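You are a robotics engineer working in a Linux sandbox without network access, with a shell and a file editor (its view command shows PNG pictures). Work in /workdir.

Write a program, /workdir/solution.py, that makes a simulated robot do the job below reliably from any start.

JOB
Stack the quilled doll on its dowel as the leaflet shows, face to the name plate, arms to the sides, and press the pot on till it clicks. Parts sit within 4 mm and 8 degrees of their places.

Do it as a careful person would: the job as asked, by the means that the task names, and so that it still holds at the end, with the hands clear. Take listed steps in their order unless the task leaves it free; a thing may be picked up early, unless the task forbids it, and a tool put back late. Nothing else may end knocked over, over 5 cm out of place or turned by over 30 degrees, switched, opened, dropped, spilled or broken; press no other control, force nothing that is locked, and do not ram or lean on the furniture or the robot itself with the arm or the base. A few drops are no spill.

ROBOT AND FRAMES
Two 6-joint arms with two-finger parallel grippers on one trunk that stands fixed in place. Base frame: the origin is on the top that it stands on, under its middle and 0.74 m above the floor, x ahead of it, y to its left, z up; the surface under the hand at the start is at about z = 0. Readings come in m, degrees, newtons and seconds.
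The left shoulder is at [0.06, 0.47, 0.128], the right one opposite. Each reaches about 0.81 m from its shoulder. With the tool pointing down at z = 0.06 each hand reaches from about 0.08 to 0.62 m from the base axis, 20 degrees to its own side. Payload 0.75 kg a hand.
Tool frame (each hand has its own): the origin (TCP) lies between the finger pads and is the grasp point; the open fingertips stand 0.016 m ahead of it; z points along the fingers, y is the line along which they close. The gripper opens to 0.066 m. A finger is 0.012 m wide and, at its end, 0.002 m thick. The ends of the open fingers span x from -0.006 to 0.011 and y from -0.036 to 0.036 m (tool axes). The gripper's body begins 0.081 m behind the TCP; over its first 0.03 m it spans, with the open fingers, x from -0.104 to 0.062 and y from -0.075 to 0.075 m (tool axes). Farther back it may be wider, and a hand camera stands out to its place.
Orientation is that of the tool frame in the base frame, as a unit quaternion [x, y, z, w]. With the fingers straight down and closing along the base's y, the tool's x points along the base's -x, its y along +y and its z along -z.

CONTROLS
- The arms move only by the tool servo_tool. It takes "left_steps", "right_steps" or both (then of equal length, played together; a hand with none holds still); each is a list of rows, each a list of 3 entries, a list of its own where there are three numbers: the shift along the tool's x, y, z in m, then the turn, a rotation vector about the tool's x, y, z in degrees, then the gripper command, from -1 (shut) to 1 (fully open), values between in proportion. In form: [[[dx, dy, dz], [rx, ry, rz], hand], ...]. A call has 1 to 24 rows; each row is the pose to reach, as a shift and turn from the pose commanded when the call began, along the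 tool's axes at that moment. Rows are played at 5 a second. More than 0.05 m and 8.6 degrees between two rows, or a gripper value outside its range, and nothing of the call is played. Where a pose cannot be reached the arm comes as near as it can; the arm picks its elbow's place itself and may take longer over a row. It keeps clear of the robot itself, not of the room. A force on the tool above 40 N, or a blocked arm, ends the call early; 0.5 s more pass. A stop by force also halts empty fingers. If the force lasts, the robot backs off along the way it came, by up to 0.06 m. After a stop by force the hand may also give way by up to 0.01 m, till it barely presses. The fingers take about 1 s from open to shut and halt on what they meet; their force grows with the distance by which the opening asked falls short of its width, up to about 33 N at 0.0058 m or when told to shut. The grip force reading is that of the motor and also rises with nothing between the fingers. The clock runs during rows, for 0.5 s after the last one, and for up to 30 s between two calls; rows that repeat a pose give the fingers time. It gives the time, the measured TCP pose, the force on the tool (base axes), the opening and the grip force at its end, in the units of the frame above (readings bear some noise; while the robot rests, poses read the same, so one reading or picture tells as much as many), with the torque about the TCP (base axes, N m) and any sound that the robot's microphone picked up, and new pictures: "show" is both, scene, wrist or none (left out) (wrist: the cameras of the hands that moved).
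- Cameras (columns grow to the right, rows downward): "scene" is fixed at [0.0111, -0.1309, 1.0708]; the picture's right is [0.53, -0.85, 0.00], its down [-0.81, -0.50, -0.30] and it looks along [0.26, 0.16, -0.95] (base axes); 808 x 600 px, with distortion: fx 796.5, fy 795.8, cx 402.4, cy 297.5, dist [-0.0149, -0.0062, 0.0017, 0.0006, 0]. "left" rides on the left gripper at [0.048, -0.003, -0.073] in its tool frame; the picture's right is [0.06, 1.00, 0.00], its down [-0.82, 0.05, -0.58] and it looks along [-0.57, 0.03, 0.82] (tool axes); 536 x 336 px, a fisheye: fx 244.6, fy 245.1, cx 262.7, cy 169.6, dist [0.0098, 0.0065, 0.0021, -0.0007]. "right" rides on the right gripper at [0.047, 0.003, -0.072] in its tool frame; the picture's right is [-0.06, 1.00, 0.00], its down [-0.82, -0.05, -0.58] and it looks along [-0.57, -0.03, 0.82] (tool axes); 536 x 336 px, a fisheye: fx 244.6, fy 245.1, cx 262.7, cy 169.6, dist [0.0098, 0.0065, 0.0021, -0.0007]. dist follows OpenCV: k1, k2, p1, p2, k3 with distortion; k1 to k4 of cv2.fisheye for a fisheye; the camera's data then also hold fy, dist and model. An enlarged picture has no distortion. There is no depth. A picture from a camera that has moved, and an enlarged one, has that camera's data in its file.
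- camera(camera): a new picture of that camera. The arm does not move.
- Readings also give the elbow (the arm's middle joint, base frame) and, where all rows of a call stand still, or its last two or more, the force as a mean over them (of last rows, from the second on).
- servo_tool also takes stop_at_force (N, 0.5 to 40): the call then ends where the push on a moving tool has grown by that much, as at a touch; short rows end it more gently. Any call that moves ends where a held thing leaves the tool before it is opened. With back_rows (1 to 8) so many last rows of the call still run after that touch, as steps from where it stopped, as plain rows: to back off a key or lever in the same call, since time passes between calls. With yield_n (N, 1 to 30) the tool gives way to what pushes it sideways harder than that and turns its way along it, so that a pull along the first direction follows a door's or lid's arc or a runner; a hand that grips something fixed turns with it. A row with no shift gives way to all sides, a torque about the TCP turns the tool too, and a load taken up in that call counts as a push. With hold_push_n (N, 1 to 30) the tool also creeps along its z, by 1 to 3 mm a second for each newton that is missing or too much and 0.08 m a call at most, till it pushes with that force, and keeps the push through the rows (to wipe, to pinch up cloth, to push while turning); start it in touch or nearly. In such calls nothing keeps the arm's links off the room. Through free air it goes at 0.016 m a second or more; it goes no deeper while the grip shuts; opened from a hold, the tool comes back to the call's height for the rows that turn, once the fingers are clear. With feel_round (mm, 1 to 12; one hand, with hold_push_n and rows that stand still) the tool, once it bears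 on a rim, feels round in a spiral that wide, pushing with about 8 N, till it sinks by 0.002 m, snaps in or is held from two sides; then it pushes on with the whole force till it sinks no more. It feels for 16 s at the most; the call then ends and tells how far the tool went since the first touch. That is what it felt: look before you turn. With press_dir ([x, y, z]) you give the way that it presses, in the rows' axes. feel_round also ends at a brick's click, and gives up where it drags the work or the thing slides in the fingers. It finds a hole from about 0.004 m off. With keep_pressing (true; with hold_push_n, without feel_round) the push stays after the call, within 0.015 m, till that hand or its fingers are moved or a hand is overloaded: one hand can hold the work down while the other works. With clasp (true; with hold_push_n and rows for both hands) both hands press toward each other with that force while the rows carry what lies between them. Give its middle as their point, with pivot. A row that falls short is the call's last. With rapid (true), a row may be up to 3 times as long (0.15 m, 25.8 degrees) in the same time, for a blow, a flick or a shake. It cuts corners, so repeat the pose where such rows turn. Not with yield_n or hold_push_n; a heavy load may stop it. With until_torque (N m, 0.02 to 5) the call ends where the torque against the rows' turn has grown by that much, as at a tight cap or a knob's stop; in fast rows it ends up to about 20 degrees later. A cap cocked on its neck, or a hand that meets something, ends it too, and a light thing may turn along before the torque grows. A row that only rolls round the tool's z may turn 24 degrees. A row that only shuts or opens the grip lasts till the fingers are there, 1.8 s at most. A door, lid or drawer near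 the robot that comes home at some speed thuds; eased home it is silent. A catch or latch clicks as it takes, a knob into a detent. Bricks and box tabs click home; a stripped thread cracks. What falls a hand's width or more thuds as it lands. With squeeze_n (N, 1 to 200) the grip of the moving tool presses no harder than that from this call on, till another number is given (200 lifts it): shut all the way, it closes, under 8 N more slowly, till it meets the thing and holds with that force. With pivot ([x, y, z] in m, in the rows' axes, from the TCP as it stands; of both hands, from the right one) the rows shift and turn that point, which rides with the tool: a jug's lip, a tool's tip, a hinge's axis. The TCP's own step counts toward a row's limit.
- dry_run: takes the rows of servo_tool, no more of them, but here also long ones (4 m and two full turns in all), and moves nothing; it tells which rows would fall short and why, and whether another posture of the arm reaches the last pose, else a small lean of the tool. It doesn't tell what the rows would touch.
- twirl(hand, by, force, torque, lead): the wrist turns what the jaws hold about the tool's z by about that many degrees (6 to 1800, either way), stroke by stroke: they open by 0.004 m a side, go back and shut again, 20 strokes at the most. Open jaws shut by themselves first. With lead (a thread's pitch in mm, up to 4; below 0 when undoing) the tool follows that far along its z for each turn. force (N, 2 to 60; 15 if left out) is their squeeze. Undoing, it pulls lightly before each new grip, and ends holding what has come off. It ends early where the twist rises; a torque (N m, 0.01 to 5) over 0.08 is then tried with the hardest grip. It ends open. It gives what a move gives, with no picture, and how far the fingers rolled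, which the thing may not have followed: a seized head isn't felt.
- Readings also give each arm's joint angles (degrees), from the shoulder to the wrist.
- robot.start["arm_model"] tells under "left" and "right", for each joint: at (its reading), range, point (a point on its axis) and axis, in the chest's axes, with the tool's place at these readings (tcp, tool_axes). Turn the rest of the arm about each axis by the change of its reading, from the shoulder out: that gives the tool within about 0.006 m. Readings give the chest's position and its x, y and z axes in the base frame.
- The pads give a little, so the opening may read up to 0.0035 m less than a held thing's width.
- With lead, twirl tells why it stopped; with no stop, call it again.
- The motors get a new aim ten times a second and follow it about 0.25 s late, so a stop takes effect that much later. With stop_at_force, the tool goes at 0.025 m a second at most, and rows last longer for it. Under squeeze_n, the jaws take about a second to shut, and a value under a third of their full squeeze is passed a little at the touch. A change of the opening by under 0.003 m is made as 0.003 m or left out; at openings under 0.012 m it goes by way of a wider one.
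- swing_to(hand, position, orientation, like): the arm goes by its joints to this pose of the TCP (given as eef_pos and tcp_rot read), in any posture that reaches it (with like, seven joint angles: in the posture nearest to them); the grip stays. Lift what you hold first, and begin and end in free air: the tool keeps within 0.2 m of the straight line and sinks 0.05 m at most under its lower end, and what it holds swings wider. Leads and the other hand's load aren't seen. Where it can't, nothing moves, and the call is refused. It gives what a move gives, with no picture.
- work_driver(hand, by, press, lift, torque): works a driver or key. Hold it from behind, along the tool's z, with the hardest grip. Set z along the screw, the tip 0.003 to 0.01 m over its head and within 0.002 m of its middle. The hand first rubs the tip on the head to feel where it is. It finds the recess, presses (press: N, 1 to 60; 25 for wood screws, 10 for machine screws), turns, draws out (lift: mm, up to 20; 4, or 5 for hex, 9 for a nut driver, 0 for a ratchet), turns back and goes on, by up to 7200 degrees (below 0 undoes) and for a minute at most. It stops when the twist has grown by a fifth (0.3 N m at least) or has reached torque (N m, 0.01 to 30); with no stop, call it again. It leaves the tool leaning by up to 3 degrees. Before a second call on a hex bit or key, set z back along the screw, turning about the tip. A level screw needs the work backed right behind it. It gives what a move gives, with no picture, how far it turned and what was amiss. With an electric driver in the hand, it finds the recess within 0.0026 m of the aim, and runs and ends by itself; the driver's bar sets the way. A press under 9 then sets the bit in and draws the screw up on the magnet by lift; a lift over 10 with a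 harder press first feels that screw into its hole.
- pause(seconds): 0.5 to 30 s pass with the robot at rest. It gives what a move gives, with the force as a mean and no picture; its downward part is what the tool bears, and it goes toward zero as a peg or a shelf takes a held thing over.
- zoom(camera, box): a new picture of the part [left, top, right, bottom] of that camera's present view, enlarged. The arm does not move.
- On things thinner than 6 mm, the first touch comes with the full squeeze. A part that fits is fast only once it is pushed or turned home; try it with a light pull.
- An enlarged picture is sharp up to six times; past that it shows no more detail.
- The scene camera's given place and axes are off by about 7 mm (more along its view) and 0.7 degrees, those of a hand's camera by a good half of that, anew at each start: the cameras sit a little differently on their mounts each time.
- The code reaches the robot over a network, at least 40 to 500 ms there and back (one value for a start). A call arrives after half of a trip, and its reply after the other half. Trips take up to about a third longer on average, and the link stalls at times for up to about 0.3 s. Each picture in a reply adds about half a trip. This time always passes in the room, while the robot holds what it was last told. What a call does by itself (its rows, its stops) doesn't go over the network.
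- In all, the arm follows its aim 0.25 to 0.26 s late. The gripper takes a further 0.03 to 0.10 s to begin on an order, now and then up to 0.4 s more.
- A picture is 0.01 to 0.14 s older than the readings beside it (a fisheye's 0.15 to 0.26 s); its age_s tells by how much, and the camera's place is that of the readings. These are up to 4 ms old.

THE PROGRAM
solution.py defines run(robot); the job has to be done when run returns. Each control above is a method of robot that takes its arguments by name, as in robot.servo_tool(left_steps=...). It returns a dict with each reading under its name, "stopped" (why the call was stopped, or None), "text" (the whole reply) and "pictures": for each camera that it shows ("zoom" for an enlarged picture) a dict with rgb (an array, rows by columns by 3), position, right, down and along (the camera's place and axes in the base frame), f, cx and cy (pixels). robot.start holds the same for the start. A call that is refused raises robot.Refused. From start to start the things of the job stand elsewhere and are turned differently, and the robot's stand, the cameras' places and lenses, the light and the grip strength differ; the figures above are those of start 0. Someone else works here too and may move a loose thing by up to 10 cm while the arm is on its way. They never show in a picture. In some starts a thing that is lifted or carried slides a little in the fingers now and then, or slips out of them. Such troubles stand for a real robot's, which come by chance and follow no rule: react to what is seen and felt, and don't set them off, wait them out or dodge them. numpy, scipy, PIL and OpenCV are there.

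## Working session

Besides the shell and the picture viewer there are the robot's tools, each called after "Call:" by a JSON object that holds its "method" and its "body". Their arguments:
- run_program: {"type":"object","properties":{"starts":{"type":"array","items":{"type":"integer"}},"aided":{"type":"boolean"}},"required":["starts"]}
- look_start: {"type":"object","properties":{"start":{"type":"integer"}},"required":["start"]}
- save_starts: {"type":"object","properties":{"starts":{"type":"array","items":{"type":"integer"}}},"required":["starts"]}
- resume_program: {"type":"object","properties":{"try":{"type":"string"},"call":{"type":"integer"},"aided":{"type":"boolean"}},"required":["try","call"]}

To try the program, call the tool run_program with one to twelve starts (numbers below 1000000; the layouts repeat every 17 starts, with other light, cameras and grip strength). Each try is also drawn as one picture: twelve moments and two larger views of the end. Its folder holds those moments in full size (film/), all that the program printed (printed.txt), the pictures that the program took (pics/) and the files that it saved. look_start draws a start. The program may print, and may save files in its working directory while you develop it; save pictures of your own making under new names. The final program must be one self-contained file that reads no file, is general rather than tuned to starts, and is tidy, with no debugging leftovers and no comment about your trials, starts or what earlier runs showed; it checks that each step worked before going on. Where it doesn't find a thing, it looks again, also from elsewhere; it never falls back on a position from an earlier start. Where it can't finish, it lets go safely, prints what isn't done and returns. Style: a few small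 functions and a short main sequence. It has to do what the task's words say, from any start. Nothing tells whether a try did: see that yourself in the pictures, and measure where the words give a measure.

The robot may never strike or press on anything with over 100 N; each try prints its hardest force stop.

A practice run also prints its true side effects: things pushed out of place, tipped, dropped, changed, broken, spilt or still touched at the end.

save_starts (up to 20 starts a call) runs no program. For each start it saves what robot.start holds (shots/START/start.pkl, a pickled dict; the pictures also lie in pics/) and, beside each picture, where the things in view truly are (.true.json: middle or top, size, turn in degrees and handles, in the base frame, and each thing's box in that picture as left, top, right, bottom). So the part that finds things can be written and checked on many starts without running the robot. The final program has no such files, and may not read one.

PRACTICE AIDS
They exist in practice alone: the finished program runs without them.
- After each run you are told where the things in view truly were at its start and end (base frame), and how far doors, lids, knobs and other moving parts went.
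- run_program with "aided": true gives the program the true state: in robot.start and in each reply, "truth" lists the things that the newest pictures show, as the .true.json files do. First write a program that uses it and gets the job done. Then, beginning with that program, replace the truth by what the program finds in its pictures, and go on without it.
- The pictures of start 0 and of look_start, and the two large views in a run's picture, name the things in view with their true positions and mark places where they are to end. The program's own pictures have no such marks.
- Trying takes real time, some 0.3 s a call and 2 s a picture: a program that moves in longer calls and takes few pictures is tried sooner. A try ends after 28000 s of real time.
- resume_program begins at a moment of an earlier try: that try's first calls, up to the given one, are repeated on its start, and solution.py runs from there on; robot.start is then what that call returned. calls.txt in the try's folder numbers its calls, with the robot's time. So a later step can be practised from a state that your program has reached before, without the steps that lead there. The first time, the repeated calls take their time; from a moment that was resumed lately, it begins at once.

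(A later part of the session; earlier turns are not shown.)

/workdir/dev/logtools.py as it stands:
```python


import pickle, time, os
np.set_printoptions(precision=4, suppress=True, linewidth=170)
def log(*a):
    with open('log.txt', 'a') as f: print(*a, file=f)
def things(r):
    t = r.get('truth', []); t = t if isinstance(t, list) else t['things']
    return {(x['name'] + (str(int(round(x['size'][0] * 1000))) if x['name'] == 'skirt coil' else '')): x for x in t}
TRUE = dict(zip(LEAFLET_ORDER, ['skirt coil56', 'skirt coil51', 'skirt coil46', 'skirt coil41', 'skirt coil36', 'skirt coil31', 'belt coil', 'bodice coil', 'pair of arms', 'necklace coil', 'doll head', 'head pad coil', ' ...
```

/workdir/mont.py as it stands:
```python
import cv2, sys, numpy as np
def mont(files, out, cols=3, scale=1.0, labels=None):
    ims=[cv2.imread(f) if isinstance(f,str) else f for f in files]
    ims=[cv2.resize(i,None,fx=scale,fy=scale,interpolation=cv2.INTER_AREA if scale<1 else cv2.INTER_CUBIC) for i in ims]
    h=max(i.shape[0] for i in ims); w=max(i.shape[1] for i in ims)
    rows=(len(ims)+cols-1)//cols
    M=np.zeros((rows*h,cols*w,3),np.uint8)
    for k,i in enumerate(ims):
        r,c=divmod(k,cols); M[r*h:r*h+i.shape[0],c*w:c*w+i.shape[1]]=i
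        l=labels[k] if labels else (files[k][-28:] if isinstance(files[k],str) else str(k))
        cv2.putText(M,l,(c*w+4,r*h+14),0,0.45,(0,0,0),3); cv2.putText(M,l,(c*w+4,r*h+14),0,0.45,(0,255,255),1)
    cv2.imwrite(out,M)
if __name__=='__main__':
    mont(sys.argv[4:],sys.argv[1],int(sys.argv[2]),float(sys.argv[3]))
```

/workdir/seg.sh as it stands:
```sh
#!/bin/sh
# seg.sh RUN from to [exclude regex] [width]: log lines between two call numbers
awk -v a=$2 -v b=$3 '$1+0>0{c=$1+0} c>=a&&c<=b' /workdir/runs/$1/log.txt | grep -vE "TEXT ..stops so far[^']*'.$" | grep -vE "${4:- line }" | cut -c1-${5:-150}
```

```bash
cd /workdir && grep -H "heard" runs/017_*/log.txt | cut -c1-160; ./seg.sh 017_start9 1010 1060 'xxxx' 150 | head -90
```

```text
runs/017_start9/log.txt:1020    TEXT ['heard: snap']
runs/017_start9/log.txt:1059    TEXT ['heard: pop, thud', 'stops so far: 2, the hardest at 43 N']
1010   measure_hold (148.8 68.8 229.4) t1.0 y-30.6 share 0.41 fit [1.31] [150  63 226] t16 y147
      hold [-0.2  0.1 10. ] axis [38.2  1.2] w 0.0299 14.9
1011   stand (188.5 23.5 3.6) t0.0 y179.8 tilt 0.2 share 0.47 [188  21  90] t0 y179
1012      line z217.0 err [ 1.1  1.9 -7.3] F [5.1, 13.4, 1.9] 0.0299
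1013      line z217.0 err [-0.2 -0.3 -0.4] F [6.0, 13.4, 2.7] 0.0299
1015   measure_hold (187.3 23.3 209.3) t0.8 y-30.6 share 0.39 fit [1.28] [188  17 206] t16 y147
      hold [-0.3  0.  10.2] axis [38.   1.8] w 0.0299 14.5
1016      line z210.3 err [0.7 0.1 1.5] F [6.2, 9.5, 2.3] 0.0299
1017      line z206.3 err [ 0.3 -0.2  1. ] F [7.4, 10.7, 5.0] 0.0299
1018      line z202.6 err [-0.4  0.7  4.2] F [5.6, 8.9, 7.2] 0.0299
1019      line z198.0 err [-1.8  1.7  8. ] F [0.9, 0.5, 9.6] 0.0299
1020    TEXT ['heard: snap']
1020      line z193.3 err [-1.3  2.2  1.4] F [2.6, 4.7, 12.0] 0.0299
1022   measure_hold (186.9 26.2 179.9) t0.9 y-31.7 share 0.55 fit [1.45] [188  20 184] t1 y146
      hold [-4.6 -0.1 15. ] axis [37.6  2.1] w 0.0299 15.1
1024 ## MOVED skirt coil46 [0.189, 0.021, 0.049] [0.187, 0.018, 0.049] 0
1024 ## MOVED skirt coil31 [0.189, 0.021, 0.078] [0.187, 0.018, 0.079] 0
1024 ## MOVED belt coil [0.188, 0.021, 0.088] [0.186, 0.018, 0.089] 0
1024 ## MOVED bodice coil [0.188, 0.021, 0.103] [0.187, 0.018, 0.103] 0
1024 ## MOVED pair of arms [0.188, 0.021, 0.131] [0.187, 0.018, 0.131] 0
1024 ## MOVED doll head [0.188, 0.017, 0.145] [0.187, 0.014, 0.145] 0
1024 ## MOVED head pad coil [0.188, 0.021, 0.163] [0.187, 0.018, 0.163] 0
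1024      line z196.8 err [-1.5 -0.1 -2. ] F [-4.7, -4.1, 1.3] 0.0297
1025      line z197.1 err [-1.9 -0.2 -2.4] F [-6.9, -6.2, -0.5] 0.0297
1026      line z197.0 err [-2.  -0.4 -2.4] F [3.2, 12.1, 3.8] 0.0297
1027      line z196.9 err [-2.  -0.5 -2.4] F [2.2, 12.5, 4.0] 0.0297
1028      line z196.9 err [-1.9 -0.6 -2.4] F [2.2, 14.0, 3.9] 0.0297
1029 ## MOVED doll stand [0.186, 0.017, 0.09] [0.19, 0.016, 0.09] 0
1029 ## MOVED skirt coil56 [0.187, 0.017, 0.029] [0.19, 0.016, 0.029] 0
1029 ## MOVED skirt coil51 [0.186, 0.018, 0.039] [0.19, 0.017, 0.039] 0
1029 ## MOVED skirt coil46 [0.187, 0.018, 0.049] [0.19, 0.017, 0.049] 0
1029 ## MOVED skirt coil41 [0.187, 0.017, 0.059] [0.19, 0.016, 0.059] 0
1029 ## MOVED skirt coil36 [0.187, 0.017, 0.069] [0.19, 0.016, 0.069] 0
1029 ## MOVED skirt coil31 [0.187, 0.018, 0.078] [0.19, 0.017, 0.079] 0
1029 ## MOVED belt coil [0.186, 0.018, 0.088] [0.189, 0.016, 0.088] 0
1029 ## MOVED bodice coil [0.186, 0.018, 0.103] [0.189, 0.016, 0.103] 0
1029 ## MOVED pair of arms [0.186, 0.018, 0.131] [0.19, 0.016, 0.131] 0
1029 ## MOVED necklace coil [0.186, 0.017, 0.128] [0.19, 0.016, 0.128] 0
1029 ## MOVED doll head [0.187, 0.014, 0.145] [0.19, 0.013, 0.145] 0
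1029 ## MOVED head pad coil [0.186, 0.018, 0.163] [0.189, 0.016, 0.163] 0
1029      line z196.8 err [ 1.1 -1.7 -2.2] F [-9.3, -10.0, -5.7] 0.0297
1030      line z197.0 err [ 2.5 -1.5 -2.4] F [-7.3, -12.0, -6.6] 0.0297
1031      line z196.9 err [ 3.2 -1.6 -2.3] F [-7.5, -12.8, -9.7] 0.0297
1032      line z196.9 err [ 4.5 -0.2 -2.2] F [7.6, 11.7, 0.9] 0.0297
1033      line z197.0 err [ 4.6 -0.2 -2.3] F [9.9, 13.4, -1.7] 0.0297
1034      line z197.0 err [ 2.8 -0.1 -2.1] F [9.4, 14.1, -3.6] 0.0297
1035 ## MOVED doll stand [0.192, 0.018, 0.09] [0.187, 0.018, 0.09] 0
1035 ## MOVED skirt coil56 [0.193, 0.018, 0.029] [0.188, 0.018, 0.029] 0
1035 ## MOVED skirt coil51 [0.192, 0.018, 0.039] [0.188, 0.019, 0.039] 0
1035 ## MOVED skirt coil46 [0.193, 0.018, 0.049] [0.188, 0.018, 0.049] 0
1035 ## MOVED skirt coil41 [0.193, 0.018, 0.059] [0.188, 0.018, 0.059] 0
1035 ## MOVED skirt coil36 [0.192, 0.018, 0.069] [0.188, 0.018, 0.069] 0
1035 ## MOVED skirt coil31 [0.192, 0.018, 0.079] [0.188, 0.018, 0.079] 0
1035 ## MOVED belt coil [0.192, 0.018, 0.089] [0.187, 0.018, 0.089] 0
1035 ## MOVED bodice coil [0.192, 0.018, 0.104] [0.187, 0.018, 0.104] 0
1035 ## MOVED pair of arms [0.191, 0.018, 0.131] [0.187, 0.018, 0.131] 0
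1035 ## MOVED necklace coil [0.191, 0.018, 0.128] [0.187, 0.018, 0.128] 0
1035 ## MOVED doll head [0.191, 0.014, 0.145] [0.187, 0.014, 0.145] 0
1035 ## MOVED head pad coil [0.191, 0.018, 0.163] [0.187, 0.018, 0.163] 0
1035      line z197.2 err [-1.5  0.1 -2.4] F [9.6, 14.0, -3.8] 0.0297
1036 ## MOVED doll stand [0.187, 0.018, 0.09] [0.185, 0.016, 0.09] 0
1036 ## MOVED skirt coil56 [0.188, 0.018, 0.029] [0.186, 0.015, 0.029] 0
1036 ## MOVED skirt coil51 [0.188, 0.019, 0.039] [0.185, 0.016, 0.039] 0
1036 ## MOVED skirt coil46 [0.188, 0.018, 0.049] [0.186, 0.016, 0.049] 0
1036 ## MOVED skirt coil41 [0.188, 0.018, 0.059] [0.186, 0.016, 0.059] 0
1036 ## MOVED skirt coil36 [0.188, 0.018, 0.069] [0.186, 0.016, 0.069] 0
1036 ## MOVED skirt coil31 [0.188, 0.018, 0.079] [0.186, 0.016, 0.079] 0
1036 ## MOVED belt coil [0.187, 0.018, 0.089] [0.185, 0.016, 0.088] 0
1036 ## MOVED bodice coil [0.187, 0.018, 0.104] [0.185, 0.016, 0.103] 0
1036 ## MOVED pair of arms [0.187, 0.018, 0.131] [0.185, 0.016, 0.131] 0
1036 ## MOVED necklace coil [0.187, 0.018, 0.128] [0.185, 0.016, 0.128] 0
1036 ## MOVED doll head [0.187, 0.014, 0.145] [0.185, 0.012, 0.145] 0
1036 ## MOVED head pad coil [0.187, 0.018, 0.163] [0.185, 0.016, 0.163] 0
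1036      line z197.1 err [-3.2 -1.7 -2.1] F [-5.0, -9.1, -14.0] 0.0297
1037 ## MOVED doll stand [0.185, 0.016, 0.09] [0.187, 0.019, 0.094] 1
1037 ## MOVED skirt coil56 [0.186, 0.015, 0.029] [0.188, 0.019, 0.034] 1
1037 ## MOVED skirt coil51 [0.185, 0.016, 0.039] [0.188, 0.02, 0.044] 1
1037 ## MOVED skirt coil46 [0.186, 0.016, 0.049] [0.188, 0.019, 0.054] 1
1037 ## MOVED skirt coil41 [0.186, 0.016, 0.059] [0.188, 0.019, 0.063] 1
1037 ## MOVED skirt coil36 [0.186, 0.016, 0.069] [0.188, 0.019, 0.073] 1
1037 ## MOVED skirt coil31 [0.186, 0.016, 0.079] [0.188, 0.019, 0.083] 1
1037 ## MOVED belt coil [0.185, 0.016, 0.088] [0.187, 0.019, 0.093] 1
1037 ## MOVED bodice coil [0.185, 0.016, 0.103] [0.187, 0.019, 0.108] 1
1037 ## MOVED pair of arms [0.185, 0.016, 0.131] [0.187, 0.019, 0.135] 1
1037 ## MOVED necklace coil [0.185, 0.016, 0.128] [0.187, 0.019, 0.132] 1
1037 ## MOVED doll head [0.185, 0.012, 0.145] [0.187, 0.015, 0.15] 1
1037 ## MOVED head pad coil [0.185, 0.016, 0.163] [0.186, 0.019, 0.167] 1
1037      line z197.3 err [-2.1  0.4  2.2] F [-7.5, -13.0, -12.8] 0.0297
1038 ## MOVED doll stand [0.187, 0.019, 0.094] [0.19, 0.018, 0.097] 1
1038 ## MOVED skirt coil56 [0.188, 0.019, 0.034] [0.191, 0.018, 0.036] 1
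```

```bash
cd /workdir && cat dev/t16.py; for f in runs/01[2-7]*/log.txt; do awk -v f=$f '/  stand \(/{s=$0; sub(/.*\[/,"",s); split(s,a,/[] ]+/); n=0; for(i=1;i<=7;i++) if(a[i]!="") b[++n]=a[i]; if(px!="" && (b[1]-px)^2+(b[2]-py)^2>200) print f, $1, px,py,pyaw,"->",b[1],b[2],b[5]; px=b[1];py=b[2];pyaw=b[5]}' $f; done | head -20
```

```text
# stand fits from disturbed guesses
exec(open('/workdir/dev/off.py').read())
rng=np.random.default_rng(1); ims=[]; N=0; S=[]; t=time.time()
class Sc: pass
for i,(n,v,a) in enumerate(fits(sys.argv[1],'stand',lambda c,a:a[0]<12)):
    if i%int(sys.argv[2]) and len(a)==2: continue
    R=[]
    for k in range(2):
        sc=Sc(); sc.stacked=LEAFLET_ORDER[:a[0]]; sc.stand=shift(origin(a[1])*[1,1,0]+rng.normal(size=3)*[3,3,0]*MM)@turn('z',yaw_of(a[1])+rng.normal()*1.5)
        T,f=fit_stand(sc,v); R.append((T,f.mean(),transform(T,DOWEL_TOP*UP)[0]))
    N+=1; d=np.linalg.norm((R[0][2]-R[1][2])[:2])*1000; S.append(R[0][1])
    if d>0.5 or min(R[0][1],R[1][1])<0.55 or len(a)>2:
        print(n,a[0],len(a),'%.1f'%d,*[fmt(r[0])+' %.2f'%r[1] for r in R]); ims.append(drawn(v,Stand(seat_height(LEAFLET_ORDER[a[0]])),min(R,key=lambda r:r[1])[0],270,label=n))
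print(N,np.percentile(S,[0,5,25,50]).round(2),(time.time()-t)/N/2)
if ims: mont(ims[:15],'/workdir/v/a.png',5,1)
runs/017_start0/log.txt 787 250 -75 y-180 -> 366 -65 y164
runs/017_start0/log.txt 1249 366 -66 y164 -> 376 -11 y166
runs/017_start9/log.txt 726 193 -13 y-179 -> 188 21 y179
```

```bash
cd /workdir && grep -H "MOVED doll stand" runs/01*/log.txt | awk '{gsub(/[][,]/,""); d=sqrt(($6-$9)^2+($7-$10)^2); if(d>0.012) print}' | cut -c1-120 | head -20; ./seg.sh 017_start9 690 727 'MOVED (skirt|belt|bod|pair|neck|doll head|head pad)' 130 | tail -40
```

```text
runs/017_start0/log.txt:762 ## MOVED doll stand 0.247 -0.076 0.13 0.374 -0.047 0.091 1
runs/017_start0/log.txt:766 ## MOVED doll stand 0.379 -0.049 0.111 0.366 -0.065 0.09 0
runs/017_start0/log.txt:1218 ## MOVED doll stand 0.366 -0.066 0.09 0.37 -0.014 0.09 0
runs/017_start6/log.txt:69 ## MOVED doll stand 0.125 -0.011 0.09 0.172 -0.041 0.09 0
runs/017_start9/log.txt:694 ## MOVED doll stand 0.193 -0.013 0.09 0.187 0.02 0.09 0
runs/017_start9/log.txt:1048 ## MOVED doll stand 0.188 0.017 0.149 0.306 -0.001 0.09 0
runs/017_start9/log.txt:1052 ## MOVED doll stand 0.308 -0.004 0.116 0.323 -0.041 0.09 1
runs/017_start9/log.txt:1059 ## MOVED doll stand 0.328 -0.043 0.15 0.356 -0.427 0.09 0
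692   measure_hold (219.2 -49.0 225.3) t166.4 y-57.1 share 0.53 fit [1.41] [219 -56 229] t2 y127
      hold [-1.1 -0.2  9.4] axis [-11.9 -11.4] w 0.0301 13.7
693   stand (191.8 -7.2 0.3) t0.0 y-178.1 tilt 0.7 share 0.76 [193 -13  90] t0 y-179
694 ## MOVED doll stand [0.193, -0.013, 0.09] [0.187, 0.02, 0.09] 0
694 ## MOVED board of skirt coils [0.24, 0.16, 0.004] [0.241, 0.164, 0.004] 0
694    TEXT ['right hand out of reach, approached as far as the arm can: row 19 (row 19: joint 5 at its end (1 is at the shoulder)
694      line z196.6 err [ 4.  -9.9  7. ] F [-3.5, -9.3, 5.1] 0.0301
695    TEXT ['right hand out of reach, approached as far as the arm can: row 1 (row 1: joint 5 at its end (1 is at the shoulder); 
695      line z196.6 err [ 3.6 -9.5  7.1] F [-4.1, -8.6, 4.9] 0.0301
696    TEXT ['right hand out of reach, approached as far as the arm can: row 1 (row 1: joint 5 at its end (1 is at the shoulder); 
696      line z196.6 err [ 2.6 -8.3  7.3] F [-4.6, -11.2, 4.5] 0.0301
697    TEXT ['right hand out of reach, approached as far as the arm can: row 1 (row 1: joint 5 at its end (1 is at the shoulder); 
697      line z196.6 err [ 2.1 -7.2  7.2] F [-4.6, -10.1, 5.4] 0.0301
698    TEXT ['right hand out of reach, approached as far as the arm can: row 1 (row 1: joint 5 at its end (1 is at the shoulder); 
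698      line z196.6 err [ 1.9 -7.1  7.2] F [-4.9, -9.4, 5.0] 0.0301
699    TEXT ['right hand out of reach, approached as far as the arm can: row 1 (row 1: joint 5 at its end (1 is at the shoulder); 
699      line z196.6 err [ 1.8 -5.9  7.8] F [-5.0, -9.0, 3.7] 0.0301
700    TEXT ['right hand out of reach, approached as far as the arm can: row 1 (row 1: joint 5 at its end (1 is at the shoulder); 
700      line z196.6 err [ 1.4 -5.   7.8] F [-4.5, -9.8, 5.5] 0.0301
701    TEXT ['right hand out of reach, approached as far as the arm can: row 1 (row 1: joint 5 at its end (1 is at the shoulder); 
701      line z196.6 err [ 1.4 -3.9  8.4] F [-5.0, -9.9, 5.7] 0.0301
701 !! enter_tip the right hand is held back 
702      line z218.3 err [ 2.1  0.8 -2.7] F [2.6, 7.9, -9.1] 0.0301
703      line z231.7 err [ 2.3 -0.4  0.6] F [3.5, 7.3, -7.4] 0.0301
704      line z245.0 err [ 0.5 -0.6 -0.1] F [3.7, 7.5, -8.7] 0.0301
706   measure_hold (189.1 -5.6 253.4) t43.0 y-53.0 share 0.61 fit [1.26] [188 -13 254] t129 y114
      hold [-1.2 -0.2  9.7] axis [-13.4 -11.9] w 0.0301 13.6
709      line z59.1 err [-0.1 -0.3 -0.1] F [-7.2, -8.3, 0.9] 0.0301
710      line z50.7 err [ 0.5 -0.3 -0.7] F [1.9, 1.1, 4.3] 0.0301
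711      line z42.4 err [-0.6  0.9  0.9] F [-6.9, -6.9, 2.4] 0.0301
712      line z34.0 err [ 1.1  0.3 -0.9] F [-1.2, 1.3, 3.8] 0.0301
713      line z25.6 err [ 0.4 -0.6  1.3] F [2.2, 0.7, 4.8] 0.0301
714 ## MOVED water pot [0.311, -0.032, 0.024] [0.311, -0.047, 0.015] 111
715      line z43.4 err [-0.1  0.9 -2.2] F [6.2, 8.2, -5.3] 0.0392
716      line z81.2 err [-0.1 -1.6 -0.4] F [-0.7, -1.2, -6.0] 0.0392
720 !! sight_stand the stand is not where it was 
726   stand (184.7 23.9 -1.8) t0.0 y179.9 tilt 0.4 share 0.75 [188  21  90] t0 y179
727 !! locate the pot is not in view [0.3]
!! NOT SEATED pot ([125.8, -47.0, -156.9], 121.6) t=2644
```

```bash
cd /workdir && grep -E "  stand \(|map leaflet" runs/017_start6/log.txt | head -4 | cut -c1-140; grep -E "  stand \(" runs/012_start6/log.txt | head -2 | cut -c1-140; cat dev/ed.py dev/off.py
```

```text
84 map leaflet (320.0 116.4 0.0) t0.0 y4.0 stand (119.5 -15.0 0.0) t0.0 y171.0 {'red': [[233, 331]], 'yellow': [[125, 88]], 'teal': [[256, 4
145   stand (168.8 -42.2 0.4) t0.0 y172.9 tilt 0.6 share 0.84 [172 -41  90] t0 y173
150   stand (169.8 -45.9 2.4) t0.0 y-97.2 tilt 0.6 share 0.78 [172 -41  90] t0 y173
155   stand (169.3 -43.9 0.9) t0.0 y-7.7 tilt 0.3 share 0.70 [172 -41  90] t0 y173
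def ed(f,*pairs):
    p='/workdir/'+(f if '/' in f else 'src/'+f+'.py'); s=open(p).read()
    for a,b in zip(pairs[::2],pairs[1::2]):
        if isinstance(a,tuple):
            i=s.index(a[0]); j=s.index(a[1],i+1) if a[1] else len(s); s=s[:i]+b+s[j:]
        else:
            assert s.count(a)==1,(f,s.count(a),a); s=s.replace(a,b)
    open(p,'w').write(s)
import sys,glob; sys.path[:0]=['/workdir']
exec(compile(''.join(open(f).read() for f in sorted(glob.glob('/workdir/src/*.py'))+['/workdir/dev/logtools.py']),'all','exec'))
from mont import mont
class Fake: pass
def load_survey(run):
    d=f'/workdir/runs/{run}/'
    if not os.path.exists(d+'survey.pkl'):
        L=pickle.load(open(d+'log.pkl','rb')); out={'start':L[0][1]}; TH={}
        for t,r in L:
            if isinstance(r,dict): TH.update(things(r))
        out['start']['truth']=list(TH.values())
        for s in('left','right'): out[s]=[r['pictures']['zoom'] for t,r in L if t=='survey'+s]
        pickle.dump(out,open(d+'survey.pkl','wb'))
    out=pickle.load(open(d+'survey.pkl','rb')); r=Fake(); r.start=out['start']
    return {Arm(r,s):out[s] for s in('left','right')},things(r.start)
def bgr(rgb): return np.clip(np.nan_to_num(rgb)[:,:,::-1]*255,0,255).astype(np.uint8).copy()
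def calibrated(run,verbose=False):
    shots,TH=load_survey(run); out=pickle.load(open(f'/workdir/runs/{run}/survey.pkl','rb')); f=f'/workdir/runs/{run}/cal.pkl'
    for a in shots: a.gain=TABLE_RGB/table_colour(np.array([a.view_of(p).colours_at(NEAR_TABLE) for p in shots[a]]))*a.gain
    if verbose or not os.path.exists(f):
        calibrate({a:[a.view_of(p) for p in shots[a]+out.get(a.side+'cork',[])] for a in shots},{a:[a.view_of(p) for p in out.get(a.side+'tips',shots[a])] for a in shots})
        pickle.dump([(a.offsets,a.mount) for a in shots],open(f,'wb'))
    for a,c in zip(shots,pickle.load(open(f,'rb'))): a.offsets,a.mount=c
    return list(shots),[a.view_of(p) for a in shots for p in shots[a]],TH

def records(path):
    with open(path,'rb') as f:
        while True:
            try: yield pickle.load(f)
            except EOFError: return
def fits(pattern,kind='part',want=lambda call,a:True):
    for d in sorted(glob.glob('/workdir/runs/'+pattern)):
        if not os.path.exists(d+'/fits.pkl'): continue
        for call,k,p,pose,gain,clear,a in records(d+'/fits.pkl'):
            if k!=kind or not want(call,a): continue
            p['rgb']=cv2.imdecode(p['rgb'],1)[:,:,::-1]; v=View(p,pose,gain); v.clear=np.float32(cv2.imdecode(clear,0))
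            yield d.split('/')[-1].replace('start','')+':%d'%call,v,a
def fmt(T): return '(%.1f %.1f %.1f) t%.1f y%.1f' % (*(origin(T) * 1000), tilt_of(T), yaw_of(T))
def drawn(view,shape,T,size=536,crop=True,label='',gamma=1):
    uv=view.project(transform(T,shape.outline(origin(inverse(T)@view.pose))[0]))
    c=(uv.max(0)+uv.min(0))/2 if crop else np.array([268,268]); h=np.ptp(uv,axis=0).max()*.62 if crop else 268; k=size/2/h
    im=cv2.warpAffine(bgr((view.rgb*(0.6+0.4*view.clear[...,None]))**gamma),np.array([[k,0,size/2-k*c[0]],[0,k,size/2-k*c[1]]]),(size,size),flags=cv2.INTER_CUBIC)
    for u in (uv-c)*k+size/2: cv2.circle(im,tuple(np.int32(np.clip(u,-999,9999)*16)),14,(0,255,0),-1,cv2.LINE_AA,4)
    cv2.putText(im,label,(2,size-6),0,.45,(0,0,0),3); cv2.putText(im,label,(2,size-6),0,.45,(0,255,255),1)
    return im
```

```bash
cd /workdir && ./seg.sh 017_start6 136 185 ' line ' 130; ls runs/017_start6/pics | sed -n '1,3p'; ls runs/017_start6/pics | wc -l
```

```text
139 !! sight_stand the stand is not where it was 
145   stand (168.8 -42.2 0.4) t0.0 y172.9 tilt 0.6 share 0.84 [172 -41  90] t0 y173
150   stand (169.8 -45.9 2.4) t0.0 y-97.2 tilt 0.6 share 0.78 [172 -41  90] t0 y173
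155   stand (169.3 -43.9 0.9) t0.0 y-7.7 tilt 0.3 share 0.70 [172 -41  90] t0 y173
162   stand (169.7 -40.9 1.3) t0.0 y82.7 tilt 0.5 share 0.85 [172 -41  90] t0 y173
169   stand (180.8 -40.4 -1.9) t0.0 y172.9 tilt 0.4 share 0.70 [172 -41  90] t0 y173
170 STATE 0
170 PLAN red skirt coil pick 0.73 left tilt 42 heading 90 [-59.  16. 126.  24.  75.  18.]
176   approach (233.5 334.0 5.0) t0.0 y0.0 share 0.91 fit [1.81] [235 337   5] t0 y-70
183   measure_hold (234.0 332.9 45.8) t1.2 y0.1 share 0.90 fit [1.79] [236 336  46] t1 y-70
      hold [-2.5  0.1 11.6] axis [42.1  0. ] w 0.0547 15.7
000_left.json
000_left.png
000_right.json
676
```

```bash
cd /workdir && sed -n '143,148p;167,171p' runs/017_start6/calls.txt | cut -c1-140; ls runs/017_start6 | grep -E "o_01(4|6)" 
```

```text
143 294.9 s pause
144 295.1 s zoom
145 296.5 s zoom
146 297.1 s zoom
147 302.9 s servo_tool
148 307.4 s servo_tool
167 352.4 s servo_tool
168 353.7 s pause
169 353.9 s zoom
170 354.4 s zoom
171 361.2 s servo_tool
o_0145_stand.jpg
o_0162_stand.jpg
o_0169_stand.jpg
```

```bash
cd /workdir && ls runs/017_start6/pics | grep png | awk 'NR>=64 && NR<=84' | tr '\n' ' '; awk '$1<=146 && $4=="zoom"' runs/017_start6/calls.txt | wc -l;  awk '$1<=170 && $4=="zoom"' runs/017_start6/calls.txt | wc -l
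```

```text
1052_zoom.png 1056_zoom.png 105_zoom.png 1063_zoom.png 1069_zoom.png 1073_zoom.png 1077_zoom.png 1085_zoom.png 1088_zoom.png 1102_zoom.png 1103_zoom.png 1109_zoom.png 110_zoom.png 1113_zoom.png 1118_zoom.png 1121_zoom.png 1132_zoom.png 1133_zoom.png 1139_zoom.png 1142_zoom.png 1145_zoom.png 65
73
```

```bash
cd /workdir && ls runs/017_start6/pics | grep -E "^1(4[3-7]|6[7-9]|7[01])_.*png"; python mont.py v/a.png 2 0.8 $(ls runs/017_start6/pics/{14[3-7],16[7-9],17[01]}_zoom.png 2>/dev/null)
```

```text
146_zoom.png
169_zoom.png
```

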